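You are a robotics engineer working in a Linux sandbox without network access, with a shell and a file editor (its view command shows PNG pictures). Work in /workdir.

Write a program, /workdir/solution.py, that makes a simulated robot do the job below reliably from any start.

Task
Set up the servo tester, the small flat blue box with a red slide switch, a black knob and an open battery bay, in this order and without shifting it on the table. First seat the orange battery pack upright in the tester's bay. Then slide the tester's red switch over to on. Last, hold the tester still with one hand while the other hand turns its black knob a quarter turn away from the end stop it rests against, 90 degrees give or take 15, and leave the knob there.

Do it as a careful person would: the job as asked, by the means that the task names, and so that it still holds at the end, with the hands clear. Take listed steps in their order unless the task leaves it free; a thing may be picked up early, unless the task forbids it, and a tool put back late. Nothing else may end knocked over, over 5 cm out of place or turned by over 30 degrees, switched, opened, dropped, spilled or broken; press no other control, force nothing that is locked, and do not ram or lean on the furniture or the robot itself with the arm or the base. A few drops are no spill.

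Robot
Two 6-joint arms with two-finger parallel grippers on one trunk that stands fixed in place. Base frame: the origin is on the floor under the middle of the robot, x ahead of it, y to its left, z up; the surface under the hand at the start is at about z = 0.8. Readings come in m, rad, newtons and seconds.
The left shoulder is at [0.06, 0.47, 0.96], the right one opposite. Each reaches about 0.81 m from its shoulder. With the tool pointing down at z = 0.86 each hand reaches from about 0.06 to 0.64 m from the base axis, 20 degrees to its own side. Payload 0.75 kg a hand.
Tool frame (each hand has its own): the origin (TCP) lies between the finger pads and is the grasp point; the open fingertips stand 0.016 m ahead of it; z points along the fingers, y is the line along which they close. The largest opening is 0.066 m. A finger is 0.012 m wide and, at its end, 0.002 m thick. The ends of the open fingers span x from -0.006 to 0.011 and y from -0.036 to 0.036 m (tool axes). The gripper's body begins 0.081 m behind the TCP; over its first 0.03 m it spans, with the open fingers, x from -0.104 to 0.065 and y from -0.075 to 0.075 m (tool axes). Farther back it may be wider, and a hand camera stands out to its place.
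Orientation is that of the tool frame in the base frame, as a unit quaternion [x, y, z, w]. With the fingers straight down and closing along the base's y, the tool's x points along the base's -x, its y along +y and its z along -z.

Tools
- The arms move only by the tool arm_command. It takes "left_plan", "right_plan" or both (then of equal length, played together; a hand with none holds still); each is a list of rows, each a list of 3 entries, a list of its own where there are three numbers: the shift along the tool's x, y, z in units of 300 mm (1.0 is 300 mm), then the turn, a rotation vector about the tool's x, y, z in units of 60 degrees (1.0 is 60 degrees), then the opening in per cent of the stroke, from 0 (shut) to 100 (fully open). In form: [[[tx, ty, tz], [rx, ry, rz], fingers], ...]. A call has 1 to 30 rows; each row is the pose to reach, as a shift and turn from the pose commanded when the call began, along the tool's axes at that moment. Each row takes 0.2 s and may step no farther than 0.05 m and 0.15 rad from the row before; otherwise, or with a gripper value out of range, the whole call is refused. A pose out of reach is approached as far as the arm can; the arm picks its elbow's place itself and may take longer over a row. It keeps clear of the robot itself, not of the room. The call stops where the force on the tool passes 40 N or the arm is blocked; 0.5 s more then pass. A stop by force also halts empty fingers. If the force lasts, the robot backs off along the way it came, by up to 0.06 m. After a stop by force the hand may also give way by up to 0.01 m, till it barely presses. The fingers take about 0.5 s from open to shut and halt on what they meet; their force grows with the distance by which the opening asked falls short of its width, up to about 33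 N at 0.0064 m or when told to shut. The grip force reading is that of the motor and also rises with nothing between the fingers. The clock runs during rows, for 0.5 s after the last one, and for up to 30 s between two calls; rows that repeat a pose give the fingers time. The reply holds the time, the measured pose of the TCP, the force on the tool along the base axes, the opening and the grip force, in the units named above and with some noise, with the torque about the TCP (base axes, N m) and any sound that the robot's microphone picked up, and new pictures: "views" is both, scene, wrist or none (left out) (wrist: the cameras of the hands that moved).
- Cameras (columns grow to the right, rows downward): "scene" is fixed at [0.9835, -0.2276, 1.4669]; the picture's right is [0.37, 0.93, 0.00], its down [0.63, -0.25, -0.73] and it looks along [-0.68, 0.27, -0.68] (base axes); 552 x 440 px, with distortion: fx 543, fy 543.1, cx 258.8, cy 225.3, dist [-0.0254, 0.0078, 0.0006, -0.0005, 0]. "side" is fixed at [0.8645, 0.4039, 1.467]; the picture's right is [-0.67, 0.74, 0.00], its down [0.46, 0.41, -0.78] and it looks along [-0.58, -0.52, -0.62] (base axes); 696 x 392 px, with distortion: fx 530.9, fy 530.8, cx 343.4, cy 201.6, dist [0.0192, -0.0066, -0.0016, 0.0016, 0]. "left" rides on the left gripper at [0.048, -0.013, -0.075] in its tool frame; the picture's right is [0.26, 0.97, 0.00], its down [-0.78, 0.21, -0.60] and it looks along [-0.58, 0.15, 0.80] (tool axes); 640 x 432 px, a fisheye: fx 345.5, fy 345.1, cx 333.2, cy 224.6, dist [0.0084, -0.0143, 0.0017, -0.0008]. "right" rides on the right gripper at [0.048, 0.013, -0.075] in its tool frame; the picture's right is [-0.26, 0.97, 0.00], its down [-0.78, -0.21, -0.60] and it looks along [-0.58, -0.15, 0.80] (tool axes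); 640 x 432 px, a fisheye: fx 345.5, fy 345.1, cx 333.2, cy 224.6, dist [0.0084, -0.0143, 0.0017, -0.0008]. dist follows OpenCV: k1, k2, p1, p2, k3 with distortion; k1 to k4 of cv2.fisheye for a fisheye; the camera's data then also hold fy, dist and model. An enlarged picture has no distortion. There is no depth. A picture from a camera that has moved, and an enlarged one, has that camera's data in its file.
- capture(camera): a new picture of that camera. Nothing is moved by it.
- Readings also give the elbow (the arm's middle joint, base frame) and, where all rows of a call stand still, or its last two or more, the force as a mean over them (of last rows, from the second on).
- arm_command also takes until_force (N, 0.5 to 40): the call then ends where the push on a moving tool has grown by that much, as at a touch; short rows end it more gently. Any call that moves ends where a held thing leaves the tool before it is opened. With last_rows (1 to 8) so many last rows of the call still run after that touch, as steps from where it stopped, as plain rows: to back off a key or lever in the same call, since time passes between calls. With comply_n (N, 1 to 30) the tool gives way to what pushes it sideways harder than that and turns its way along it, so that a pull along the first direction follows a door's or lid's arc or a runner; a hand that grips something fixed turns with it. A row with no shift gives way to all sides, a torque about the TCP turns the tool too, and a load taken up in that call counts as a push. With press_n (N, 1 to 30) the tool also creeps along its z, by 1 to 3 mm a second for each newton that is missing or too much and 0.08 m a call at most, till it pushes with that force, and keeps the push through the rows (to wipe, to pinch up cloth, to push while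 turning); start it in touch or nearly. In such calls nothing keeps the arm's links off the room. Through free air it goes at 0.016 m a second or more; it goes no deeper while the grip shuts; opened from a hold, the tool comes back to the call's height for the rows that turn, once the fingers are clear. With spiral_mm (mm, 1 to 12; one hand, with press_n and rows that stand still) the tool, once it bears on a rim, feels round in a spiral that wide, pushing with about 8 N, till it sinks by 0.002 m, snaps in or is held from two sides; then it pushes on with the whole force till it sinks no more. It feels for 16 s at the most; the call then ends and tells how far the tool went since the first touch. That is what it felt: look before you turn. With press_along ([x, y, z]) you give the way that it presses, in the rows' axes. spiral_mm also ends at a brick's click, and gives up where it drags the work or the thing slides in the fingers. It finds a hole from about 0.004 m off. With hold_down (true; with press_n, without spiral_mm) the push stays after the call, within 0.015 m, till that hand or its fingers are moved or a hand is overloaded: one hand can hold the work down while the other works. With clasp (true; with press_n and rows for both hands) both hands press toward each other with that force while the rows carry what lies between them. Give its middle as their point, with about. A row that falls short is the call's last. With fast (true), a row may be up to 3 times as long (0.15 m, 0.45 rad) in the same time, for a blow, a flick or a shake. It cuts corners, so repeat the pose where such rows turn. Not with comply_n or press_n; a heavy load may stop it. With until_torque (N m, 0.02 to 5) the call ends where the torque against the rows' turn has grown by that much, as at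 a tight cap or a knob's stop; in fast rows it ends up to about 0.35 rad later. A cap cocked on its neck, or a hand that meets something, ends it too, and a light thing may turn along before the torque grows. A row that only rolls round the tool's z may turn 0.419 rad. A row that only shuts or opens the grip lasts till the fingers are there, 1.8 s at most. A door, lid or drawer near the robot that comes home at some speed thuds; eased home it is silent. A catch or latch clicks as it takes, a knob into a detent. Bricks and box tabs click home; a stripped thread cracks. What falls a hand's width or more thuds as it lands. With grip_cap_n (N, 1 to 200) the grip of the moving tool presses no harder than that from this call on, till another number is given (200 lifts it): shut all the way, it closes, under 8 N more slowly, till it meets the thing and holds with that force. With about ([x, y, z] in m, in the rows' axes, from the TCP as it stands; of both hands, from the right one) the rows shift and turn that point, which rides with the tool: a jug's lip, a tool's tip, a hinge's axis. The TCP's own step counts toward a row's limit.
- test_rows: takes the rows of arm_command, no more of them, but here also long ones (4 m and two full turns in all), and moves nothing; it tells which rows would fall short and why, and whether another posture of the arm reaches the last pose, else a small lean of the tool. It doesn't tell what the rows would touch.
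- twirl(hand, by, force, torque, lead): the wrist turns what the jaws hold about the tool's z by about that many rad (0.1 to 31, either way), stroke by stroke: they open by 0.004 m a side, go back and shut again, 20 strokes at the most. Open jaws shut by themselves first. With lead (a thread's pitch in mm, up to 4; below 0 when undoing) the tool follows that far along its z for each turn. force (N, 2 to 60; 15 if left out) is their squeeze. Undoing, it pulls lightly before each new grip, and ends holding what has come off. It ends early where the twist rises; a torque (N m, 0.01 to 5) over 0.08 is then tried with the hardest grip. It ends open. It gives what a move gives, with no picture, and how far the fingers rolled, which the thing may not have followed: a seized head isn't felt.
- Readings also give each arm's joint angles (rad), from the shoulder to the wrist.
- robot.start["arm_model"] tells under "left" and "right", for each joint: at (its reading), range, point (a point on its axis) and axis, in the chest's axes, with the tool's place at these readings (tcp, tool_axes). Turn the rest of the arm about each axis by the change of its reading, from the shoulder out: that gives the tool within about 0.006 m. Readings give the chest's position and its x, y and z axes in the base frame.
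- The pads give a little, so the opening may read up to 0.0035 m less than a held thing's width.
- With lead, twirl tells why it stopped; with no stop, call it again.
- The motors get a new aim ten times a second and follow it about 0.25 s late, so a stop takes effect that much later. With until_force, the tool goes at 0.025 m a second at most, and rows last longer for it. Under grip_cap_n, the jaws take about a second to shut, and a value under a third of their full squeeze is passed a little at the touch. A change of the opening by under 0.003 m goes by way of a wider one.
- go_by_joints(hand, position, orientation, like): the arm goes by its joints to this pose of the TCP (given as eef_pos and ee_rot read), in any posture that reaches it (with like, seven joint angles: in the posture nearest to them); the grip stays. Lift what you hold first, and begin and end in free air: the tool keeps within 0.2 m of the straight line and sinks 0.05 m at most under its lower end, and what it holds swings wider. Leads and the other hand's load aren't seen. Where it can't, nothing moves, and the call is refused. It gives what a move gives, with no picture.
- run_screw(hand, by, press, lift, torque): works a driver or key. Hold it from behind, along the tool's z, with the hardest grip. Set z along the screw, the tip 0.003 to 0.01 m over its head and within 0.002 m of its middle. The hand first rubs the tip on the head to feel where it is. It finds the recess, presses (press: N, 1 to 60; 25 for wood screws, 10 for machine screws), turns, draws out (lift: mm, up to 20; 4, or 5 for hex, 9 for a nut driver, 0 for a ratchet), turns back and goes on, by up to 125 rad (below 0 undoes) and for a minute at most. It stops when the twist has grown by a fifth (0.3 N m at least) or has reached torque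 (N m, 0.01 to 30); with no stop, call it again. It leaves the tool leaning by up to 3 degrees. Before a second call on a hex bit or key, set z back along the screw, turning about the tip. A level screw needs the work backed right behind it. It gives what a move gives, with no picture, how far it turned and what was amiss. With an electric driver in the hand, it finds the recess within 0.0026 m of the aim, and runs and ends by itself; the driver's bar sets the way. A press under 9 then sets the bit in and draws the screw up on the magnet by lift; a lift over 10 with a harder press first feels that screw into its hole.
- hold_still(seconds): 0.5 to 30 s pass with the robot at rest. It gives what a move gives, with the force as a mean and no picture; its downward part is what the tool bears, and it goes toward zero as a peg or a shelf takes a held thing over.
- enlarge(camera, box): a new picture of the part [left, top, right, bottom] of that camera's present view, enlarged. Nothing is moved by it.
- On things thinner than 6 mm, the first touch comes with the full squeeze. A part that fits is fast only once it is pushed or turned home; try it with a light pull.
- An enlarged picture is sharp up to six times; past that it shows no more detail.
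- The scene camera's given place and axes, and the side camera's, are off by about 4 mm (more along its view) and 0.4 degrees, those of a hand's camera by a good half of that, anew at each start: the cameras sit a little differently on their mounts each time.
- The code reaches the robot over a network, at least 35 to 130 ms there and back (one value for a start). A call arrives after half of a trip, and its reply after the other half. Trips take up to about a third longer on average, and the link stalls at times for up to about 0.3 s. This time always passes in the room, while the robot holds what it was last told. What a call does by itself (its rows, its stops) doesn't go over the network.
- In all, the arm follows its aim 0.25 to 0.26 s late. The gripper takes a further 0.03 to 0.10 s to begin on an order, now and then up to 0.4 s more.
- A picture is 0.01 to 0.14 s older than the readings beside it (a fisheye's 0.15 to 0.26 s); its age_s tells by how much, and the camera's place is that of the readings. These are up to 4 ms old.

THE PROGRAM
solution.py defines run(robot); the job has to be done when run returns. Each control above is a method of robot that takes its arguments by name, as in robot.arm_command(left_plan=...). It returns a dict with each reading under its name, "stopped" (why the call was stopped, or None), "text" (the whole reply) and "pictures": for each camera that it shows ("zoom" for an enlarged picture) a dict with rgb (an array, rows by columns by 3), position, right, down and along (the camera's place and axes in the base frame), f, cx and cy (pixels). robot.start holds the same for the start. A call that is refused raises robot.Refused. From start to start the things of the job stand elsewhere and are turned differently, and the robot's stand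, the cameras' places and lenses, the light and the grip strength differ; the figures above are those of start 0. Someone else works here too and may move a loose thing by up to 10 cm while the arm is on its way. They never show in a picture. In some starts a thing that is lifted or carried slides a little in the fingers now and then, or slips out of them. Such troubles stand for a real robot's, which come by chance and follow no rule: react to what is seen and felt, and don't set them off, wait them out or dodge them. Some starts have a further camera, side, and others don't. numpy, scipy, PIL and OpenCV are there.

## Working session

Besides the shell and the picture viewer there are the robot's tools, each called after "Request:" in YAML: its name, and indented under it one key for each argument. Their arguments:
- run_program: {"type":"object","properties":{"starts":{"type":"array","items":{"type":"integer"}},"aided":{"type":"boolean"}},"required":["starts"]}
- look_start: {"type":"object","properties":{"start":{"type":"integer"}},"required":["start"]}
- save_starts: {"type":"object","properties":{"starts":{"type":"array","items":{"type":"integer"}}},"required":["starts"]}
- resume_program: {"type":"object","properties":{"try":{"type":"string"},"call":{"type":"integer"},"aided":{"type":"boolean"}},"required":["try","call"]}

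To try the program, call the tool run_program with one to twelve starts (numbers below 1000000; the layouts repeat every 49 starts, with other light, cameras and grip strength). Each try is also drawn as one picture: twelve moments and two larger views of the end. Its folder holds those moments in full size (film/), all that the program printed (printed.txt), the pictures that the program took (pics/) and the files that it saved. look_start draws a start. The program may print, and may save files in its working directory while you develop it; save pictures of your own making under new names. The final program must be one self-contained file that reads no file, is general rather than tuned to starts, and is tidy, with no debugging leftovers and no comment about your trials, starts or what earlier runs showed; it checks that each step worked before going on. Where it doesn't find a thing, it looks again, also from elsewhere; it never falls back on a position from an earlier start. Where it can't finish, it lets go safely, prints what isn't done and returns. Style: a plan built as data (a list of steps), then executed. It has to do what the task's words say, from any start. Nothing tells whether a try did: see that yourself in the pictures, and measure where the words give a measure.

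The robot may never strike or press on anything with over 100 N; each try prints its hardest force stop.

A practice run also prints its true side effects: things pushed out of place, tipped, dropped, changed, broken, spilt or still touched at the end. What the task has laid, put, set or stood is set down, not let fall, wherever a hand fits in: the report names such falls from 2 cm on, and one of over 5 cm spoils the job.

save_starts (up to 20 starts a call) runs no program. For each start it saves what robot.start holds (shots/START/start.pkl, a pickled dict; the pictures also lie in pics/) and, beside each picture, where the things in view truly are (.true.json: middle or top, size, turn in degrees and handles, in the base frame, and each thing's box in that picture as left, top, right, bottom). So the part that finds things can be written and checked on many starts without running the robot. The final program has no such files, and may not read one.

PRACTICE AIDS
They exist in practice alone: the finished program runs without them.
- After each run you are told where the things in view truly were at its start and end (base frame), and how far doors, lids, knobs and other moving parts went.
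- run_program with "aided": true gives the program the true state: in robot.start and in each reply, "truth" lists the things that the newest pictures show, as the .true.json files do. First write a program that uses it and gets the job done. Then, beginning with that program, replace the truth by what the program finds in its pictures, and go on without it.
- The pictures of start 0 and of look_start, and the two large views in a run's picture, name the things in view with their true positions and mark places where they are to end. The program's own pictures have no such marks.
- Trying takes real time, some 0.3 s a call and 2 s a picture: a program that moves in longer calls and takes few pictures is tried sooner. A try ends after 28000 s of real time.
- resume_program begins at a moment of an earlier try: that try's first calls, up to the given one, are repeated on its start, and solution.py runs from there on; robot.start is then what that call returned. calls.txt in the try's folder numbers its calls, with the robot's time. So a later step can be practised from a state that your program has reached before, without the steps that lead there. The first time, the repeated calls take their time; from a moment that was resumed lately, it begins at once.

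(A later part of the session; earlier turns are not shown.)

```bash
cd /workdir; cat dev/geom.py dev/vision.py | head -c 29000
```

```text
import itertools
from collections import namedtuple

import cv2
import numpy as np
from scipy.linalg import block_diag
from scipy.spatial.distance import cdist
from scipy.spatial.transform import Rotation

MM = 0.001
TABLE = 0.8
UP = np.array([0.0, 0.0, 1.0])
rad, inv, norm = np.radians, np.linalg.inv, np.linalg.norm


# ------------------------------------------------------------------ geometry

def frame(p=(0, 0, 0), R=None):
    T = np.eye(4)
    T[:3, 3] = p
    if R is not None:
        T[:3, :3] = R
    return T


def turn(v):
    return Rotation.from_rotvec(v).as_matrix()


def rotvec(R):
    return Rotation.from_matrix(R).as_rotvec()


def carry(T, points):
    return np.asarray(points) @ T[:3, :3].T + T[:3, 3]


def unit(v):
    return v / np.maximum(norm(v, axis=-1, keepdims=True), 1e-12)


def wrap(angle):
    return (angle + np.pi) % (2 * np.pi) - np.pi


def heading(v):
    return np.arctan2(v[1], v[0])


def flat(x, y, yaw, z=TABLE):
    return frame([x, y, z], turn(UP * yaw))


def moved(T, shift=(0, 0, 0), spin=(0, 0, 0), pivot=None):
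    """T turned about a pivot (its own origin if none), then shifted, both in base axes."""
    R = turn(np.asarray(spin, float))
    pivot = T[:3, 3] if pivot is None else pivot
    return frame(pivot + R @ (T[:3, 3] - pivot) + shift, R @ T[:3, :3])


def blend(A, B, t):
    return moved(A, t * (B[:3, 3] - A[:3, 3]), t * rotvec(B[:3, :3] @ A[:3, :3].T))


def gap(A, B):
    return norm(A[:3, 3] - B[:3, 3]), norm(rotvec(A[:3, :3].T @ B[:3, :3]))


def lean(azimuth, tilt):
    """Tool axes with the fingers tilted from straight down toward an azimuth."""
    return turn(UP * azimuth) @ turn([0, np.pi - tilt, 0])


def block(centre, size):
    """Low and high corner, in metres, of a box given in millimetres."""
    return (np.array(centre) + np.outer([-0.5, 0.5], size)) * MM


def corners(box):
    return np.array(list(itertools.product(*box.T)))



def note(*a):  #DBG
    print(*a, flush=True)  #DBG
from geom import *
# ------------------------------------------------------------------ the things' shapes
# Tester frame: origin on the table under its middle, x from OFF toward ON.
# Battery frame: origin in its middle, x along its width, z from its foot to its top.

PANEL, BAY_FLOOR, BAY_RIM = 18 * MM, 22 * MM, 44 * MM
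CASE = block([0, 0, 10], [130, 90, 16])
BAY = block([-38, 22, 30.2], [46, 34, 28.4])
PLUG = block([0, 18, 26], [9, 6, 16])
SWITCH = block([-46, -24, 24.6], [12, 14, 13.2])
KNOB = block([34, -18, 26], [24.8, 24.8, 16])
DISPLAY = block([38, 26, 19.25], [36.2, 14.2, 0])
OUTLINE = block([0, 0, 18], [126.65, 87.15, 0])
PACK = block([0, 0, 0], [34, 22, 72])
POINTER = np.r_[KNOB.mean(0)[:2], 35.3 * MM]
DIAL_MIDDLE = rad(90)                       # direction of the knob's pointer midway between its end stops
SWITCH_TRAVEL = 12 * MM
RESTS = [(PACK[1, 2], np.eye(3)), (PACK[1, 1], turn([np.pi / 2, 0, 0])), (PACK[1, 0], turn([0, np.pi / 2, 0]))]
FINGER = np.array([[-1.3, 0, 16.3], [8.3, 0, 16.3], [8.3, 2.9, 16.3], [-16, 4, -25], [14.75, 15.8, -15]])


def is_blue(c):
    return c[..., 2] > 1.12 * c[..., 0] + 2


def is_orange(c):
    return (c[..., 1] < 0.68 * c[..., 0]) & (c[..., 2] < 0.58 * c[..., 1]) & (c[..., 0] > 45)


def is_red(c):
    return (c[..., 1] < 0.48 * c[..., 0]) & (c[..., 2] > 0.5 * c[..., 1]) & (c[..., 0] > 50)


def is_dark(c):
    return (c.max(axis=-1) < 66) & ~is_blue(c)


def is_pale(c):
    return (c[..., 1] > 0.88 * c[..., 0]) & (c[..., 1] > 85) & ~is_blue(c)


def is_table(c):
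    return (c[..., 1] > 0.56 * c[..., 0]) & (c[..., 2] < 0.73 * c[..., 1]) & (c[..., 0] > 30)


# Kind of edge: a colour mix that falls across it, and tests for its inner and outer side.
EDGE_KINDS = {
    'case': ((-1.0, 0, 1.0), lambda a, b: is_blue(a) & is_table(b)),
    'outline': ((0, 0.5, 0.5), lambda a, b: is_blue(a) & ~is_dark(b)),
    'display': ((0, 1.0, 0), lambda a, b: is_pale(a) & (b[..., 1] < 0.75 * a[..., 1])),
    'switch': ((1.0, -0.5, -0.5), lambda a, b: is_red(a) & ~is_red(b) & ~is_dark(b)),
    'knob': ((1.0, 0, -1.0), lambda a, b: ~is_blue(a) & (a[..., 0] < 130) & is_blue(b)),
    'finger': ((-0.5, -0.5, 0), lambda a, b: (a[..., 0] < 110) & (b.max(axis=-1) > 1.5 * a.max(axis=-1))),
    'pack': ((1.0, -1.33, 0), lambda a, b: is_orange(a) & ~is_orange(b) & ~is_dark(b)),
}


def box_edges(box, radius, spacing=3 * MM):
    """Rows of point, tangent and the two face normals along the edges of a rounded box."""
    core = box + np.outer([1, -1], [radius] * 3)
    rows = []
    for i, j, k in ((0, 1, 2), (1, 2, 0), (2, 0, 1)):
        count = max(3, int((core[1, i] - core[0, i]) / spacing))
        for s, a, b in itertools.product((np.arange(count) + 1) / (count + 1), (0, 1), (0, 1)):
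            point = np.empty(3)
            point[[i, j, k]] = core[0, i] + s * (core[1, i] - core[0, i]), core[a, j], core[b, k]
            rows.append([point, np.eye(3)[i], np.eye(3)[j] * (2 * a - 1), np.eye(3)[k] * (2 * b - 1)])
    return np.array(rows)


def box_outline(box, radius):
    """A function that gives the rounded box's contour as seen from an eye point."""
    P, T, A, B = box_edges(box, radius).transpose(1, 0, 2)

    def contour(eye):
        sight = eye - P
        seen = ((A * sight).sum(1) - radius) * ((B * sight).sum(1) - radius) < 0
        out = unit(np.cross(T, sight))
        out *= np.sign((out * (A + B)).sum(1))[:, None]
        return (P + radius * out)[seen], T[seen], out[seen]
    return contour


def decal_outline(box, trim, spacing):
    """The same for a rectangle that lies flat on the tester, less its corners."""
    rows = []
    for i, side in itertools.product((0, 1), (0, 1)):
        for s in np.linspace(box[0, i] + trim, box[1, i] - trim, int((box[1, i] - box[0, i]) / spacing)):
            point = box[side].copy()
            point[i] = s
            rows.append([point, np.eye(3)[i], np.eye(3)[1 - i] * (2 * side - 1)])
    return lambda eye: np.array(rows).transpose(1, 0, 2)


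def knob_outline(box, taper=1.6 * MM):
    """The same for the knob: the far rim of its top, the near rim of its foot and its flanks."""
    middle, radius = box.mean(0), (box[1, 0] - box[0, 0]) / 2
    angle = np.linspace(0, 2 * np.pi, 28, endpoint=False)
    out = np.c_[np.cos(angle), np.sin(angle), 0 * angle]

    def contour(eye):
        toward = unit((eye - middle) * [1, 1, 0])
        facing = out @ toward
        top = middle + out * (radius - taper) + UP * (box[1, 2] - middle[2])
        foot = middle + out * radius + UP * (box[0, 2] - middle[2])
        far, near = facing < -0.3, facing > 0.3
        parts = [(top[far], np.cross(UP, out[far]), out[far]), (foot[near], np.cross(UP, out[near]), out[near])]
        for side in (np.cross(UP, toward), np.cross(toward, UP)):
            s = np.linspace(-0.35, 0.35, 4)[:, None]
            flank = middle + side * (radius - taper * (s + 0.5)) + UP * s * (box[1, 2] - box[0, 2])
            parts.append((flank, np.tile(UP, (4, 1)), np.tile(side, (4, 1))))
        return [np.vstack(column) for column in zip(*parts)]
    return contour


def finger_outline(opening):
    """The same for the edges of both fingertips that a hand's own camera sees, in the tool frame."""
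    rows = []
    for side in (-1, 1):
        far, near, outer, far_root, outer_root = (FINGER * MM + [0, opening / 2, 0]) * [1, side, 1]
        for a, b, count, out in ((far, near, 8, UP), (far, far_root, 14, [0, -side, 0]), (outer, outer_root, 14, UP)):
            rows += [[a + s * (b - a), unit(b - a), out] for s in np.linspace(0.12, 0.88, count)]
    return lambda eye: np.array(rows, float).transpose(1, 0, 2)


def blocked(points, eye, box):
    """Whether the lines from the points to the eye pass through the box."""
    ray = eye - points
    ray[np.abs(ray) < 1e-9] = 1e-9
    ends = (box[:, None, :] - points) / ray
    enter, leave = ends.min(0).max(1), ends.max(0).min(1)
    return (leave > np.maximum(enter, 0)) & (enter < 1)


def spread(shift, spin):
    """Covariance of a pose from its standard deviations along and about the base axes."""
    return np.diag(np.maximum(np.r_[np.broadcast_to(shift, 3), np.broadcast_to(spin, 3)], 1e-6) ** 2)


def on_table(shift, spin):
    return spread([shift, shift, 0], [0, 0, spin])


class Node:
    """A pose to be fitted, with what was believed of it beforehand and how firmly."""

    def __init__(self, pose, doubt, pivot=None):
        self.pose, self.prior = pose.copy(), pose.copy()
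        self.doubt = self.prior_doubt = doubt
        self.pivot = np.zeros(3) if pivot is None else carry(inv(pose), pivot)

    def drift(self):
        return np.r_[carry(self.pose, self.pivot) - carry(self.prior, self.pivot),
                     rotvec(self.pose[:3, :3] @ self.prior[:3, :3].T)]


class Body(Node):
    """A thing as parts: (kind of edge, contour function, solid box or None)."""

    def __init__(self, parts, pose, doubt=spread(0, 0)):
        super().__init__(pose, doubt)
        self.parts = parts


def tester_parts():
    return [('case', box_outline(CASE, 2.1 * MM), CASE), ('case', box_outline(BAY, 2.5 * MM), BAY),
            ('outline', decal_outline(OUTLINE, 5 * MM, 3 * MM), None),
            ('display', decal_outline(DISPLAY, 2 * MM, 2 * MM), None),
            ('knob', knob_outline(KNOB), KNOB), (None, None, PLUG)]


TESTER_PARTS = tester_parts()
SWITCH_PARTS = [('switch', box_outline(SWITCH, 2.4 * MM), SWITCH)]
PACK_PARTS = [('pack', box_outline(PACK, 1.5 * MM), PACK)]


# ------------------------------------------------------------------ pictures

def camera_pose(picture):
    U, _, V = np.linalg.svd(np.column_stack([picture[k] for k in ('right', 'down', 'along')]))
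    return frame(picture['position'], U @ V)


def balanced(rgb):
    """The picture with its colour cast evened out, going by the table top that fills much of it."""
    rgb = rgb.astype(np.float32)
    sample = rgb[::6, ::6].reshape(-1, 3)
    sample = sample[is_table(sample) & (sample[:, 0] > 120) & (sample[:, 1] > 0.66 * sample[:, 0])]
    if len(sample) > 200:
        rgb[..., 1] *= np.clip(0.77 / np.median(sample[:, 1] / sample[:, 0]), 0.9, 1.08)
    return rgb


class View(Node):
    """A picture with its lens, the pose of its camera and the spheres (x, y, z, radius) that stand in its way."""

    def __init__(self, picture, pose, doubt=spread(0, 0), pivot=None, blinds=np.zeros((0, 4))):
        super().__init__(pose, doubt, pivot)
        self.picture = picture
        self.rgb = balanced(picture['rgb'])
        blinds = np.c_[carry(inv(pose), blinds[:, :3]), blinds[:, 3]]
        self.blinds = blinds[norm(blinds[:, :3], axis=1) > blinds[:, 3] + 5 * MM]

    def project(self, points):
        pic = self.picture
        x, y, z = np.moveaxis(carry(inv(self.pose), points), -1, 0)
        k = pic.get('dist', np.zeros(5))
        if pic.get('model') == 'fisheye':
            r = np.hypot(x, y) + 1e-12
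            a = np.minimum(np.arctan2(r, z), 1.4)
            scale = a * (1 + k[0] * a ** 2 + k[1] * a ** 4 + k[2] * a ** 6 + k[3] * a ** 8) / r
            u, v = x * scale, y * scale
        else:
            x, y = x / np.maximum(z, 1e-3), y / np.maximum(z, 1e-3)
            r2 = np.minimum(x * x + y * y, 2.0)
            scale = 1 + k[0] * r2 + k[1] * r2 ** 2
            u = x * scale + 2 * k[2] * x * y + k[3] * (r2 + 2 * x * x)
            v = y * scale + 2 * k[3] * x * y + k[2] * (r2 + 2 * y * y)
        return np.stack([pic['cx'] + pic['f'] * u, pic['cy'] + pic.get('fy', pic['f']) * v], -1)

    def meet(self, pixel, height):
        """Where the ray through a pixel meets a level plane (lens distortion left out)."""
        pic = self.picture
        xy = (np.asarray(pixel) - [pic['cx'], pic['cy']]) / pic['f']
        depth = norm(xy) / np.tan(norm(xy) + 1e-9) if pic.get('model') == 'fisheye' else 1.0
        ray = self.pose[:3, :3] @ np.r_[xy, depth]
        return self.pose[:3, 3] + ray * (height - self.pose[2, 3]) / min(ray[2], -1e-3)

    def inside(self, pixels, margin=0):
        height, width = self.rgb.shape[:2]
        return ((pixels >= margin) & (pixels <= np.array([width, height]) - 1 - margin)).all(-1)

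    def colours(self, pixels):
        grid = pixels.astype(np.float32)
        return cv2.remap(self.rgb, grid[..., 0], grid[..., 1], cv2.INTER_LINEAR, borderMode=cv2.BORDER_REPLICATE)

    def hidden(self, points, bodies, skip=None):
        rays, centres = carry(inv(self.pose), points), self.blinds[:, :3]
        along = np.clip(unit(rays) @ centres.T, 0, norm(rays, axis=1)[:, None])
        result = ((centres ** 2).sum(1) - along ** 2 < self.blinds[:, 3] ** 2).any(1)
        for body in bodies:
            back = inv(body.pose)
            for _, _, solid in body.parts:
                if solid is not None and solid is not skip:
                    result |= blocked(carry(back, points), carry(back, self.pose[:3, 3]), solid)
        return result


def find_edges(view, body, bodies, reach):
    """Looks across each visible piece of the body's contour, `reach` metres each way, for its edge.

    Gives the pieces' points, the picture normals, the edges' pixels and the pieces looked at."""
    eye = view.pose[:3, 3]
    found, looked = [], 0
    for kind, contour, solid in body.parts:
        if kind is None:
            continue
        P, T, out = contour(carry(inv(body.pose), eye))
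        world = carry(body.pose, P)
        pixel = view.project(world)
        keep = view.inside(pixel, 4) & (world[:, 2] > TABLE - 0.01)
        backdrop = eye + (world - eye) * ((eye[2] - TABLE) / (eye[2] - world[:, 2:]))
        keep &= ~view.hidden(backdrop if kind == 'case' else world + UP * 0.3 * MM, bodies, solid)
        if not keep.any():
            continue
        P, T, out, world, pixel = P[keep], T[keep], out[keep], world[keep], pixel[keep]
        normal = unit(view.project(carry(body.pose, P + T * MM)) - pixel) @ [[0, 1], [-1, 0]]
        across = ((view.project(carry(body.pose, P + out * MM)) - pixel) * normal).sum(1)
        normal *= np.sign(across)[:, None]
        scale = view.picture['f'] / norm(world - eye, axis=1).mean()
        span, side = int(np.clip(reach * scale, 2, 45)), int(np.clip(0.8 * MM * scale, 3, 4))
        if kind == 'outline' and reach > 1.6 * MM:
            continue
        steps = np.arange(-span - side, span + side + 1)
        rays = pixel[:, None] + steps[:, None] * normal[:, None]
        sideways = (normal @ [[0, 1], [-1, 0]])[:, None]
        colour = np.mean([view.colours(rays + k * sideways) for k in (-1.5, 0, 1.5)], 0)
        mix, test = EDGE_KINDS[kind]
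        level = colour @ np.array(mix, np.float32)
        if kind == 'outline':
            strength = level - np.maximum(np.roll(level, 2, 1), np.roll(level, -2, 1))
            strength[np.abs(across) < 1.5] = 0
            shape = level
        else:
            strength = shape = np.roll(level, 1, 1) - np.roll(level, -1, 1)
        good = (shape >= np.roll(shape, 1, 1)) & (shape > np.roll(shape, -1, 1)) & (strength > 8)
        good &= test(np.roll(colour, side, 1), np.roll(colour, -side, 1))
        good &= (np.abs(steps) <= span) & view.inside(rays, side)
        merit = np.where(good, strength / (1 + (2 * steps / span) ** 2), 0)
        row = np.flatnonzero(merit.max(1) > 0)
        at = merit.argmax(1)[row]
        before, peak, after = (shape[row, at + k] for k in (-1, 0, 1))
        offset = steps[at] + 0.5 * (before - after) / (before - 2 * peak + after - 1e-6)
        edge = pixel[row] + offset[:, None] * normal[row]
        found.append(np.c_[P[row], normal[row], edge])
        looked += len(P)
    return (np.vstack(found) if found else np.zeros((0, 7))), looked


def fit(views, bodies, reach):
    """Moves cameras and things, within their priors, until the contours lie on the pictures' edges.

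    Gives for each view and body the number of edge pieces that agree and the number looked at."""
    nodes = views + bodies
    stages = [r for r in (16 * MM, 10 * MM, 6 * MM, 4 * MM, 2.5 * MM) if r <= reach] + [1.5 * MM, 1.2 * MM]
    tally = np.zeros((len(views), len(bodies), 2), int)
    for stage in stages:
        pairs = [(i, j, *find_edges(view, body, bodies, stage))
                 for i, view in enumerate(views) for j, body in enumerate(bodies)]
        for softness in (1.0, 0.5, 0.25, 0.25):
            H = block_diag(*[inv(node.prior_doubt) for node in nodes])
            g = H @ np.concatenate([node.drift() for node in nodes])
            for i, j, edges, looked in pairs:
                view, body = views[i], bodies[j]
                tally[i, j] = 0, looked
                if not len(edges):
                    continue
                world, normal = carry(body.pose, edges[:, :3]), edges[:, 3:5]
                pixels = view.project(world + np.vstack([np.zeros(3), np.eye(3)])[:, None] * 1e-5)
                miss = ((pixels[0] - edges[:, 5:]) * normal).sum(1)
                slope = ((pixels[1:] - pixels[0]) * normal).sum(2).T / 1e-5
                scale = view.picture['f'] / norm(world - view.pose[:3, 3], axis=1)
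                noise = np.hypot(0.5, 0.25 * MM * scale)
                weight = (1 + (miss / np.maximum(softness * stage * scale, noise)) ** 2) ** -2 / (2 * noise) ** 2
                J = np.zeros((len(edges), len(nodes), 6))
                for index, node, sign in ((i, view, -1), (len(views) + j, body, 1)):
                    J[:, index] = sign * np.c_[slope, np.cross(world - carry(node.pose, node.pivot), slope)]
                J = J.reshape(len(edges), -1)
                H += J.T @ (J * weight[:, None])
                g += J.T @ (miss * weight)
                tally[i, j, 0] = (np.abs(miss) < 1.5 * noise).sum()
            for node, step in zip(nodes, -np.linalg.solve(H, g).reshape(-1, 6)):
                node.pose = moved(node.pose, step[:3], step[3:], carry(node.pose, node.pivot))
    doubt = inv(H)
    for k, node in enumerate(nodes):
        node.doubt = doubt[6 * k:6 * k + 6, 6 * k:6 * k + 6]
    return tally


def search(view, parts, poses, span):
    """The pose, among these and their level shifts up to span, whose contours best match the colours."""
    line = np.arange(-span, span + MM, 3 * MM)
    shifts = np.array([(x, y, 0) for x in line for y in line])
    best = 0.0, None
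    for pose in poses:
        body, score = Body(parts, pose), []
        for kind, contour, solid in parts:
            if kind in (None, 'outline'):
                continue
            P, _, out = contour(carry(inv(pose), view.pose[:3, 3]))
            keep = np.flatnonzero(~view.hidden(carry(pose, P + UP * MM), [body], solid))
            keep = keep[::max(1, len(keep) // 24)]
            if len(keep):
                inner, outer = (view.colours(view.project(carry(pose, (P + k * out)[keep]) + shifts[:, None]))
                                for k in (-3.5 * MM, 3.5 * MM))
                score.append(EDGE_KINDS[kind][1](inner, outer).mean(1))
        score = np.mean(score or [[0.0]], 0)
        if score.max() > best[0]:
            best = score.max(), moved(pose, shifts[score > score.max() - 1e-6].mean(0))
    return best


def blobs(view, mask, height, least, most):
    """Places on the work area of the mask's patches that are from least to most square metres large."""
    mask = cv2.morphologyEx(mask.astype(np.uint8), cv2.MORPH_OPEN, np.ones((3, 3), np.uint8))
    _, _, stats, centres = cv2.connectedComponentsWithStats(mask)
    places = []
    for k in np.argsort(-stats[1:, cv2.CC_STAT_AREA])[:25] + 1:
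        place = view.meet(centres[k], height)
        area = stats[k, cv2.CC_STAT_AREA] * (norm(place - view.pose[:3, 3]) / view.picture['f']) ** 2
        if least < area < most and 0.18 < place[0] < 0.76 and abs(place[1]) < 0.48:
            places.append(place)
    return places[:4]


def quality(tally):
    """Share of the edge pieces looked at that agree; it is low where only a few were in view."""
    agree, looked = tally.reshape(-1, 2).sum(0)
    return agree / (looked + 20)


def spot_tester(view):
    """The likeliest rough pose of the tester in one picture, or None."""
    options = [search(view, TESTER_PARTS + SWITCH_PARTS, [flat(x, y, rad(yaw)) for yaw in range(0, 360, 6)], 18 * MM)
               for x, y, _ in blobs(view, is_blue(view.rgb), TABLE + PANEL, 2e-3, 25e-3)]
    return max([(0.25, None)] + options, key=lambda option: option[0])[1]


def fit_resting_pack(view, place, others):
    """Quality and pose of the battery, standing or lying, that best explains an orange patch at the place."""
    eye = view.pose[:3, 3]
    options = [(0.0, None)]
    for height, R in RESTS:
        middle = eye + (place - eye) * (TABLE + height - eye[2]) / (place[2] - eye[2])
        for yaws in np.split(np.arange(0, 180, 10), 3):
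            rough = search(view, PACK_PARTS, [frame(middle, turn(UP * rad(yaw)) @ R) for yaw in yaws], 21 * MM)[1]
            if rough is not None:
                pack = Body(PACK_PARTS, rough, on_table(10 * MM, rad(20)))
                options.append((quality(fit([view], [pack] + others, 6 * MM)[:, 0]), pack.pose))
    return max(options, key=lambda option: option[0])


def foot_down(views, pack):
    """The battery's pose, turned end over end if its white label shows that its foot is at the other end."""
    patch = np.array([(x, 11, z) for x in np.linspace(-11, 11, 8) for z in np.linspace(6, 22, 8)]) * MM
    evidence = 0.0
    for view, side in itertools.product(views, (1, -1)):
        facing = side * unit(carry(inv(pack), view.pose[:3, 3]) - [0, side * PACK[1, 1], 0])[1]
        top, foot = (is_orange(view.colours(view.project(carry(pack, patch * [1, side, end]))[None])).mean()
                     for end in (1, -1))
        evidence += max(facing, 0) * (top - foot)
    return pack if evidence >= 0 else pack @ frame(R=turn([0, np.pi, 0]))


def switch_in(views, tester, others):
    """How far the switch has slid from off; None if it is not in view."""
    options = [(5, None)]
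    for slid in np.linspace(0, SWITCH_TRAVEL, 4):
        switch = Body(SWITCH_PARTS, tester @ frame([slid, 0, 0]), on_table(2 * MM, 0))
        agree = fit(views, [switch] + others, 4 * MM)[:, 0, 0].sum()
        if tester[:3, 0] @ switch.doubt[:3, :3] @ tester[:3, 0] < (0.7 * MM) ** 2:
            options.append((agree, np.clip((inv(tester) @ switch.pose)[0, 3], 0, SWITCH_TRAVEL)))
    return max(options, key=lambda option: option[0])[1]


def pointer_in(view, tester):
    """Direction, on the tester's panel, of the white line on the knob; None if it is not in view."""
    along, across = np.linspace(3.5, 8.5, 11) * MM, np.linspace(-2.5, 2.5, 21) * MM
    strip = np.array([[(r, w, 0) for w in across] for r in along])
    angles = rad(np.arange(0, 360, 3))
    points = carry(tester, POINTER + np.array([strip @ turn(UP * angle).T for angle in angles]))
    pixels = view.project(points)
    level = view.colours(pixels.reshape(len(angles), -1, 2)).min(-1).reshape(points.shape[:3])
    k = np.percentile(level[:, :, 9:12].mean(2), 20, axis=1).argmax()
    weight = np.maximum(level[k] - (level[k].max() + np.median(level)) / 2, 0)
    if weight.max(1).min() < 10 or not view.inside(pixels[k]).all():
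        return None
    return wrap(angles[k] + np.arctan(np.polyfit(along, weight @ across / weight.sum(1), 1)[0]))
```

```bash
cd /workdir; cat dev/devtail.py dev/build.py p.sh s.sh; ls runs; ls runs/014_start28; cat runs/014_start28/printed.txt | tail -40
```

```text
# ---- development only
import pickle, traceback, time
KEPT = []
NOTES = open('notes.txt', 'w')


def note(*a):
    print(*a, file=NOTES, flush=True)


_print = print


def print(*a, **k):
    _print(*a, **k)
    if 'file' not in k: note(*a)


np.set_printoptions(linewidth=220, suppress=True)


def show(T):
    return '[%s | %s]' % (' '.join('%.1f' % v for v in T[:3, 3] * 1e3), ' '.join('%.1f' % v for v in np.degrees(rotvec(T[:3, :3]))))


def keep(tag, views, bodies):
    KEPT.append((tag, [(v.picture, v.pose.copy()) for v in views], [(b.parts[0][0], b.pose.copy()) for b in bodies]))


def truth(job):
    r = job.bench.robot.last_truth
    if r is None:
        return
    note('   TRUTH', '; '.join('%s %s' % (t['name'][-7:], t['now'] if 'now' in t else (t['centre'], t['yaw'], t['tilt'])) for t in r if 'now' in t and 'tester' in t['name'] or t['name'] in ('battery pack', 'servo tester')))


class Recorder:
    def __init__(self, robot):
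        self.robot, self.start, self.Refused, self.log = robot, robot.start, robot.Refused, []
        self.last_truth = robot.start.get('truth')

    def __getattr__(self, name):
        def call(**kw):
            r = getattr(self.robot, name)(**kw)
            self.log.append((name, kw, r))
            if r.get('truth') and r.get('pictures'): self.last_truth = r['truth']
            extra = [l for l in r['text'].split('\n') if not l.startswith(('left', 'right', 'chest', 'clock')) and 'times;' not in l]
            if extra and name != 'capture':
                note('   TEXT', extra)
            return r
        return call


plain_run = run


def run(robot):
    rec = Recorder(robot)
    try:
        plain_run(rec)
    except Exception:
        print(traceback.format_exc())
    finally:
        print('calls', len(rec.log), 'pictures', sum(len(r.get('pictures', {})) for _, _, r in rec.log), 'clock', max([r.get('clock', 0) for _, _, r in rec.log] + [0]))
        pickle.dump(dict(start=robot.start, log=rec.log, kept=KEPT), open('log.pkl', 'wb'))
import sys,re
dev='dev' in sys.argv
parts=[]
for m in('geom','vision','arm','plan','bench','job'):
    L=open(f'/workdir/dev/{m}.py').read().split('\n')
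    if m!='geom': L=L[1:]
    if not dev: L=[l for l in L if not l.endswith('#DBG')]
    parts.append('\n'.join(L).strip('\n'))
s='\n\n\n'.join(parts)+'\n'
if dev: s+=open('/workdir/dev/devtail.py').read()
for a in sys.argv[2:]: s+='\n'+open('/workdir/dev/'+a).read()
open('/workdir/solution.py','w').write(s)
compile(s,'s','exec'); print(len(s.split('\n')),'lines')
#!/bin/bash
# print a run's log without the per-move lines
for r in "$@"; do for d in /workdir/runs/$r*; do echo "######## $d"; grep -v "^ *[0-9.]* [lr] n" $d/notes.txt | cut -c1-220; done; done
#!/bin/bash
# short summary of runs
for r in "$@"; do for d in /workdir/runs/$r*; do echo "######## $(basename $d)"; grep -E "^== rec|While|cost|!!|Trace|Error|done|^calls|^turned" $d/notes.txt | cut -c1-150; grep TRUTH $d/notes.txt | sed -n '1p;$p' | cut -c9-170; done; done
003_start3
004_start4
005_start8
006_start3
006_start8
007_start8
008_start8
010_start0
010_start1
010_start2
011_start1
012_start1
012_start15
012_start8
013_start1
013_start11
013_start15
013_start7
014_start10
014_start13
014_start17
014_start27
014_start28
014_start30
calls.txt
film
film.png
log.pkl
notes.txt
pics
printed.txt
solution.py
While trying to turn the knob a quarter turn while holding the tester: the right hand does not get where it should.
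All steps are done.
calls 180 pictures 57 clock 291.6
```

```bash
cd /workdir; awk '/== turn/{f=1} f' runs/014_start28/notes.txt | cut -c1-200 | head -120
```

```text
== turn the knob a quarter turn while holding the tester
turn cost 10.1 r tilt25 bank 24 bend0.46 lift1.25 -15 hold l tilt54 bank  0 bend0.70 lift1.24 [56. 37. 24.]
   108.2 l n22 way -++--+ miss [ 0 -2  5  2 -2  1] mm [-0.5  1.  -0.6] terms [[0, 2], [26, 20], [6, 7], [2, 3], [1, 3], [1, 2]]
sight left ['0.39', '0.39'] [117 277] [-9.  -7.  -5.7  2.5 -2.6 -2. ] surprise 5 sd [1.8 0.7 1.1] pack [0.0 0.0 0.0 | -0.0 -0.0 0.0]
   111.8 l n11 way -+-++- miss [ 3 -3 -6  3  5 -3] mm [1.6 0.4 3.7] terms [[1, 2], [25, 20], [3, 6], [5, 2], [5, 3], [-2, 2]]
sight left ['0.44', '0.45'] [130 270] [-1.1 -0.8  0.   0.2  0.   0.4] surprise 2 sd [0.5 0.4 0.4] pack [0.0 0.0 0.0 | -0.0 -0.0 0.0]
   114.2 l n 5 way +++--+ miss [-2  0  4  7  1 -7] mm [-1.8 -0.1 -2.2] terms [[0, 2], [25, 20], [4, 6], [8, 3], [6, 3], [-6, 3]]
   116.0 l n 3 way +0---+ miss [ 1 -1 -3 -3 -2  4] mm [ 1.3 -0.3  2.3] terms [[0, 2], [25, 20], [3, 5], [7, 3], [5, 3], [-4, 3]]
   118.2 l n 5 way 0++--+ miss [ 1  2  2 -4 -7  3] mm [ 1.2  0.8 -1.3] terms [[0, 2], [25, 20], [4, 5], [5, 3], [2, 2], [-3, 3]]
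   119.9 l n 3 way ---++- miss [ -1 -10   2  -2  -1   5] mm [ 0.1 -1.3  6.7] terms [[0, 2], [22, 18], [4, 5], [4, 3], [2, 2], [-1, 4]]
   122.0 l n 4 way ++-++- miss [ 0  2  0 -7  2  7] mm [-0.9 -0.4 -1.3] terms [[0, 2], [22, 18], [4, 5], [2, 4], [3, 2], [1, 4]]
   123.8 l n 3 way 0-0+-- miss [-1  1 -2 -4  1  1] mm [-0.4 -0.7 -0.1] terms [[0, 2], [22, 18], [4, 5], [1, 4], [3, 2], [2, 4]]
   press left lead [ 0. 42. 25. 12. 16. -0.] e [ -0. -34. -19. -19. -13.   6.] [2.9, -4.1, 17.1]
holding [62.1 46.1 35.3 | 130.5 60.2 -66.8] [63.4 45.3 36.8 | 130.4 59.9 -66.5]
   130.5 r n18 way ++++-- miss [-1  5 -6 -3 -2  1] mm [ 1.8 -0.2 -0.7] terms [[1, 2], [27, 20], [3, 9], [-3, 3], [2, 3], [0, 3]]
sight right ['0.64', '0.63'] [206 305] [-0.6 -0.   0.9 -0.1  0.1 -0.1] surprise 1 sd [0.6 0.4 0.4] pack [0.0 0.0 0.0 | -0.0 -0.0 0.0]
   133.9 r n10 way ++--++ miss [-2 -6  3  0  6 -2] mm [-0.2 -1.7  2.8] terms [[0, 2], [24, 20], [5, 9], [-3, 3], [7, 3], [-1, 3]]
sight right ['0.65', '0.65'] [138 192] [ 1.7 -0.  -0.4  0.2  0.   0.1] surprise 6 sd [0.2 0.2 0.2] pack [0.0 0.0 0.0 | -0.0 -0.0 0.0]
   136.4 r n 5 way +++0-- miss [-1  2  7  0 -5  3] mm [-0.3 -0.8 -3.5] terms [[0, 2], [25, 20], [8, 9], [-3, 3], [4, 2], [0, 3]]
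   138.4 r n 4 way 0+++-- miss [ 0 -6 -1  1  3  6] mm [0.2 0.3 4.3] terms [[0, 2], [23, 20], [8, 9], [-2, 3], [6, 2], [2, 4]]
   140.8 r n 5 way 0++--- miss [ 1 -6 -9 -5  2  4] mm [2.3 0.6 6.8] terms [[0, 2], [22, 20], [6, 9], [-4, 3], [6, 2], [4, 4]]
   142.8 r n 4 way 0+++-- miss [-2 -2 -8  4  3 -3] mm [1.7 0.2 4.1] terms [[0, 2], [22, 20], [4, 9], [-3, 2], [7, 2], [2, 4]]
   144.8 r n 4 way +++--+ miss [-2 -2 -8  6  1 -1] mm [2.  0.4 4.1] terms [[-1, 2], [21, 20], [2, 9], [-1, 3], [7, 2], [2, 4]]
knob gripped 0.0249 [-3.9 -0.1 -4.1 | 0.0 -0.6 -0.0]
   148.3 r n 5 way +-+--+ miss [ 0  2 -9 -1  8 -3] mm [0.2 0.4 1.3] terms [[-1, 2], [21, 20], [2, 9], [-1, 3], [7, 2], [2, 4]]
   153.1 r n13 way -+-++- miss [  0  16 -16  -3   8   1] mm [ 0.2 -0.1 -5. ] terms [[-1, 2], [28, 20], [-7, 8], [-3, 3], [13, 2], [3, 4]]
inspect [[164, 187], [32, 52]] [0.6 -0.7 0.0 | -0.0 0.0 0.8]
sight right ['0.62', '0.62'] [126 183] [-0.2  0.  -0.  -0.   0.  -0. ] surprise 0 sd [0.2 0.2 0.2] pack [0.0 0.0 0.0 | -0.0 -0.0 -0.0]
controls 11.9 []
turned 14.760264526478055 holder [1.8 -2.1 0.2 | 0.4 0.1 -0.3]
   TRUTH ry pack ([0.529, -0.164, 0.858], 66.0, 0);  switch 0.012;  tester ([0.564, -0.137, 0.822], 67.0, 0); er knob -55.3
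   155.8 r n 4 way 00++-- miss [  0  -3  10  -1 -11  -5] mm [ 0.3 -0.2 -1.3] terms [[-1, 2], [28, 20], [-3, 8], [-4, 3], [8, 2], [0, 4]]
   157.8 r n 4 way 0+++-- miss [ 0 -8  4  2 -4  3] mm [0.6 0.6 4.1] terms [[-1, 2], [25, 20], [-2, 8], [-3, 3], [7, 1], [2, 4]]
   159.8 r n 4 way 0+--+- miss [ 0 -9  7  3 -9 -4] mm [1.  0.9 4. ] terms [[-1, 2], [23, 20], [0, 8], [-2, 3], [4, 2], [0, 4]]
   161.8 r n 4 way 0+--++ miss [ 0 -3 -9  2  8 -1] mm [0.4 0.8 4.4] terms [[-1, 2], [23, 20], [-2, 8], [-1, 3], [6, 2], [0, 4]]
   163.7 r n 4 way 0++--0 miss [-1 -5  0  5  1  5] mm [0.6 0.3 3.8] terms [[-1, 2], [22, 20], [-2, 8], [0, 3], [6, 2], [0, 4]]
knob gripped 0.0251 [-2.3 -0.3 -3.4 | -0.1 -0.4 0.0]
   167.3 r n 5 way +-+--+ miss [ 2 -1  1 -4 -2  5] mm [-0.1  0.4  0.1] terms [[-1, 2], [22, 20], [-2, 8], [0, 3], [6, 2], [0, 4]]
   172.2 r n13 way -+-++- miss [ 0  6 10  0 -6  1] mm [-1.4 -0.8 -7.2] terms [[0, 2], [24, 20], [4, 8], [0, 3], [2, 2], [0, 4]]
inspect [[165, 187], [39, 61]] [0.6 -0.7 0.0 | -0.0 0.0 0.7]
sight right ['0.58', '0.58'] [115 179] [ 0.2 -0.1  0.   0.  -0.   0. ] surprise 0 sd [0.2 0.2 0.2] pack [0.0 0.0 0.0 | 0.0 0.0 0.0]
controls 11.9 [130.]
turned 29.954241178300567 holder [1.8 -2.4 0.2 | 0.5 0.2 -0.3]
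   TRUTH ry pack ([0.531, -0.164, 0.858], 67.0, 0);  switch 0.012;  tester ([0.565, -0.137, 0.822], 67.0, 0); er knob -40.7
   175.1 r n 5 way 0+++-- miss [ 0  4  6 -5  5  4] mm [-2.1 -1.9 -5.2] terms [[0, 2], [26, 20], [7, 8], [-2, 3], [4, 2], [2, 4]]
   177.1 r n 4 way 0--+-- miss [ 1 -5  0  2 -5 -3] mm [0.7 1.6 3.7] terms [[0, 2], [24, 20], [7, 8], [-1, 3], [2, 2], [1, 4]]
   179.1 r n 4 way -+0-++ miss [ 0  4 -4 -2  3  4] mm [-0.  -0.2 -1. ] terms [[0, 2], [25, 20], [7, 8], [-2, 3], [3, 2], [3, 4]]
   181.3 r n 5 way 0+++-- miss [ 0 -3 -8  1  7  3] mm [0.4 0.5 4.2] terms [[0, 2], [24, 20], [5, 8], [-2, 3], [6, 2], [4, 4]]
   183.2 r n 4 way 0++--- miss [ 0 -4 -2  1 -2  2] mm [1.3 0.6 3.8] terms [[0, 2], [24, 20], [4, 8], [-1, 3], [5, 2], [5, 4]]
   185.2 r n 4 way 0++-+- miss [-1 -5  0  4 -3 -2] mm [1.3 0.5 3.9] terms [[0, 2], [23, 20], [4, 8], [0, 3], [4, 2], [4, 4]]
   187.2 r n 4 way ++0-++ miss [ 0 -7  3  1 -4 -5] mm [1.  0.6 4.1] terms [[0, 2], [22, 20], [4, 8], [0, 3], [3, 2], [2, 4]]
knob gripped 0.025 [-2.7 -0.3 -3.7 | 0.1 -0.6 -0.4]
   190.7 r n 5 way +-+--+ miss [ 1  0 -1 -3  0 -2] mm [0.  0.3 0. ] terms [[0, 2], [22, 20], [4, 8], [0, 3], [3, 2], [2, 4]]
   195.7 r n13 way -+-++- miss [ 0  4  4  0 -1 -3] mm [-1.  -0.5 -3.9] terms [[0, 2], [24, 20], [7, 8], [0, 3], [3, 2], [0, 4]]
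inspect [[166, 188], [41, 61]] [0.6 -0.6 0.0 | -0.0 0.0 0.6]
sight right ['0.61', '0.61'] [122 181] [ 0.   0.1 -0.1  0.   0.   0. ] surprise 0 sd [0.2 0.2 0.2] pack [-0.0 0.0 0.0 | -0.0 0.0 0.0]
controls 11.8 []
turned 44.763230466609116 holder [1.7 -2.3 0.3 | 0.5 0.1 -0.3]
   TRUTH ry pack ([0.532, -0.164, 0.858], 68.0, 0);  switch 0.012;  tester ([0.566, -0.136, 0.822], 68.0, 0); er knob -26.8
   198.3 r n 4 way 0+++-- miss [-1  5  7  2 -4  1] mm [-0.9 -0.9 -5.1] terms [[0, 2], [25, 20], [9, 8], [1, 3], [1, 2], [0, 4]]
   200.3 r n 4 way +---+0 miss [ -1  -3 -11  -3   5  -2] mm [2.  0.1 5.8] terms [[-1, 2], [24, 20], [6, 8], [0, 3], [3, 2], [0, 4]]
   202.3 r n 4 way 0+++-+ miss [ 0 -1  5 -1  1  1] mm [-1.1 -0.7 -1.6] terms [[-1, 2], [24, 20], [7, 8], [0, 3], [3, 2], [1, 4]]
   204.2 r n 4 way 0+++-- miss [  0   0 -12   1   8   6] mm [0.7 0.7 3.7] terms [[-1, 2], [24, 20], [5, 8], [0, 3], [5, 2], [3, 4]]
   206.2 r n 3 way 00+--- miss [  0   0 -13  -1   2  -1] mm [2.  1.  4.5] terms [[-1, 2], [24, 20], [2, 8], [0, 3], [6, 2], [3, 4]]
   208.4 r n 4 way 00+0-+ miss [  0 -10   9  -1 -11   0] mm [1.4 0.2 3.8] terms [[-1, 2], [24, 20], [4, 8], [0, 3], [3, 2], [3, 4]]
   210.6 r n 4 way 0+-0+0 miss [ 0 -9 -2 -4  6 -3] mm [ 0.7 -0.5  6. ] terms [[-1, 2], [22, 20], [3, 8], [0, 3], [5, 2], [3, 4]]
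knob gripped 0.0236 [-2.6 0.8 -5.9 | 0.1 -0.4 -0.4]
   214.3 r n 5 way +-+--+ miss [  1  -4   9  -2 -10  -5] mm [-0.1  0.2 -0.1] terms [[-1, 2], [22, 20], [3, 8], [0, 3], [5, 2], [3, 4]]
   219.4 r n13 way -+-++- miss [-1  0 -2 -4  1 -1] mm [ 0.7 -0.9  0.5] terms [[-1, 2], [22, 20], [2, 8], [-3, 3], [6, 2], [2, 4]]
inspect [[170, 196], [39, 59]] [0.7 -0.7 -0.0 | -0.0 0.0 0.7]
sight right ['0.60', '0.60'] [121 183] [ 0.   0.   0.2  0.  -0.  -0. ] surprise 0 sd [0.2 0.2 0.2] pack [0.0 0.0 0.0 | -0.0 0.0 -0.0]
controls 11.9 [102.7]
turned 57.269465846671416 holder [1.7 -2.5 0.4 | 0.5 0.2 -0.3]
   TRUTH ry pack ([0.533, -0.164, 0.858], 68.0, 0);  switch 0.012;  tester ([0.567, -0.136, 0.822], 69.0, 0); er knob -12.8
   222.3 r n 5 way ++++-- miss [ 1  0  1  0  2 -4] mm [-1.1  0.6 -0.5] terms [[0, 2], [22, 20], [2, 8], [-3, 3], [7, 2], [0, 4]]
   224.5 r n 5 way -+++-- miss [-1 -9  7  9 -3  1] mm [-0.3  1.1  3.9] terms [[-1, 2], [20, 20], [4, 8], [1, 3], [6, 2], [1, 4]]
   226.5 r n 4 way 0+--+- miss [ 1 -8  5  2 -5  3] mm [0.2 1.3 4. ] terms [[-1, 2], [19, 20], [6, 8], [2, 3], [4, 2], [2, 4]]
   228.5 r n 4 way -+--+- miss [  1   4 -22  -3  12   1] mm [1.3 1.4 4.2] terms [[0, 2], [20, 20], [2, 8], [1, 3], [8, 2], [2, 4]]
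   TEXT ['stops so far: 1, the hardest at 40 N', 'stopped in row 6 (right hand): the force on the tool passed its limit at 40 N (the readings are from after the stop); the commanded pose is now the me
   !! right stopped in row 6 (right hand): the force on the tool passed its limit at 40 N (the readings are from after the stop); the commanded pose is now the measured one []
   230.1 r n 4 way --++-- miss [ 0 -6  0  4 -6 -4] mm [1.3 1.3 4.3] terms [[0, 2], [20, 20], [2, 8], [1, 3], [8, 2], [2, 4]]
   TEXT ['stops so far: 1, the hardest at 40 N']
   TEXT ['stops so far: 1, the hardest at 40 N']
knob gripped 0.0244 [-4.2 2.6 -4.3 | -0.6 -0.9 -0.2]
   TEXT ['stops so far: 1, the hardest at 40 N']
   234.4 r n 5 way +-+--+ miss [ 1 -4  9  0 -8 -5] mm [-0.4  0.2  0. ] terms [[0, 2], [20, 20], [2, 8], [1, 3], [8, 2], [2, 4]]
   TEXT ['stops so far: 1, the hardest at 40 N']
   TEXT ['stops so far: 1, the hardest at 40 N']
   239.3 r n13 way -+-++- miss [ 1 12 -6 -3  0 -1] mm [-0.1 -0.2 -6. ] terms [[0, 2], [25, 20], [-1, 7], [-2, 3], [8, 2], [1, 4]]
inspect [[162, 181], [38, 59]] [2.4 0.5 0.0 | -0.0 0.0 1.5]
sight right ['0.54', '0.54'] [105 174] [ 0.2 -0.3 -0.4 -0.1 -0.   0. ] surprise 1 sd [0.2 0.2 0.2] pack [0.0 0.0 0.0 | 0.0 0.0 0.0]
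controls 11.9 [90.1]
turned 69.92474615994408 holder [1.1 -2.8 0.1 | 0.7 -0.2 -0.4]
   TRUTH ry pack ([0.534, -0.162, 0.858], 70.0, 0);  switch 0.012;  tester ([0.567, -0.133, 0.822], 70.0, 0); er knob 0.9
   TEXT ['stops so far: 1, the hardest at 40 N']
   241.9 r n 4 way ++++-0 miss [ 0  5  2 -1 -3  3] mm [-0.4 -0.4 -4.1] terms [[0, 2], [26, 20], [0, 7], [-2, 3], [6, 2], [1, 4]]
   TEXT ['stops so far: 1, the hardest at 40 N']
   243.9 r n 4 way 0--++- miss [ 0 -1  0  0 -4 -4] mm [0.6 0.5 0.8] terms [[0, 2], [26, 20], [0, 7], [-2, 3], [5, 2], [-1, 4]]
   TEXT ['stops so far: 1, the hardest at 40 N']
   246.1 r n 5 way 0+++-- miss [ -1 -10   8   4  -2   2] mm [ 0.  -0.1  3.8] terms [[0, 2], [24, 20], [2, 7], [0, 3], [4, 2], [0, 4]]
   TEXT ['stops so far: 1, the hardest at 40 N']
   247.9 r n 3 way ++--+- miss [-1 -3 -5  1  5  1] mm [ 0.9 -0.2  3.8] terms [[0, 2], [24, 20], [1, 7], [0, 3], [6, 2], [1, 4]]
   TEXT ['stops so far: 1, the hardest at 40 N']
   249.9 r n 4 way +++--- miss [-1 -4 -5 -1  3  1] mm [1.1 0.  4.1] terms [[-1, 2], [23, 20], [0, 7], [0, 3], [7, 2], [1, 4]]
   TEXT ['stops so far: 1, the hardest at 40 N']
   252.0 r n 4 way 0+++-- miss [-1 -3 -5  1  1  4] mm [1.4 0.  3.8] terms [[-1, 2], [23, 20], [-1, 7], [0, 3], [7, 2], [3, 4]]
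   TEXT ['stops so far: 1, the hardest at 40 N']
knob gripped 0.0251 [-2.2 0.6 -3.8 | 0.0 -0.3 -0.1]
   TEXT ['stops so far: 1, the hardest at 40 N']
   255.5 r n 5 way +-+--+ miss [ 0 -4  8  1 -6 -7] mm [-0.2 -0.   0.4] terms [[-1, 2], [23, 20], [-1, 7], [0, 3], [7, 2], [3, 4]]
   TEXT ['stops so far: 1, the hardest at 40 N']
   TEXT ['stops so far: 1, the hardest at 40 N']
   260.3 r n13 way -+-++- miss [ 0  8 -1 -1 -1 -4] mm [-0.3 -0.5 -4.9] terms [[-1, 2], [26, 20], [-2, 7], [-1, 3], [6, 2], [-1, 4]]
inspect [[162, 181], [40, 65]] [1.1 -0.2 0.0 | -0.0 0.0 0.9]
sight right ['0.57', '0.57'] [110 172] [ 0.1  0.2 -0.1 -0.  -0.   0. ] surprise 0 sd [0.2 0.2 0.2] pack [0.0 -0.0 -0.0 | 0.0 -0.0 0.0]
controls 11.8 [75.9]
turned 84.11236227931495 holder [1.8 -2.6 -0.3 | 0.6 -0.1 -0.5]
   TRUTH ry pack ([0.535, -0.162, 0.858], 71.0, 0);  switch 0.012;  tester ([0.568, -0.133, 0.822], 71.0, 0); er knob 15.0
   TEXT ['stops so far: 1, the hardest at 40 N']
   TEXT ['stops so far: 2, the hardest at 40 N', 'stopped in row 11 (right hand): the force on the tool passed its limit at 40 N (the readings are from after the stop); the commanded pose is now the m
```

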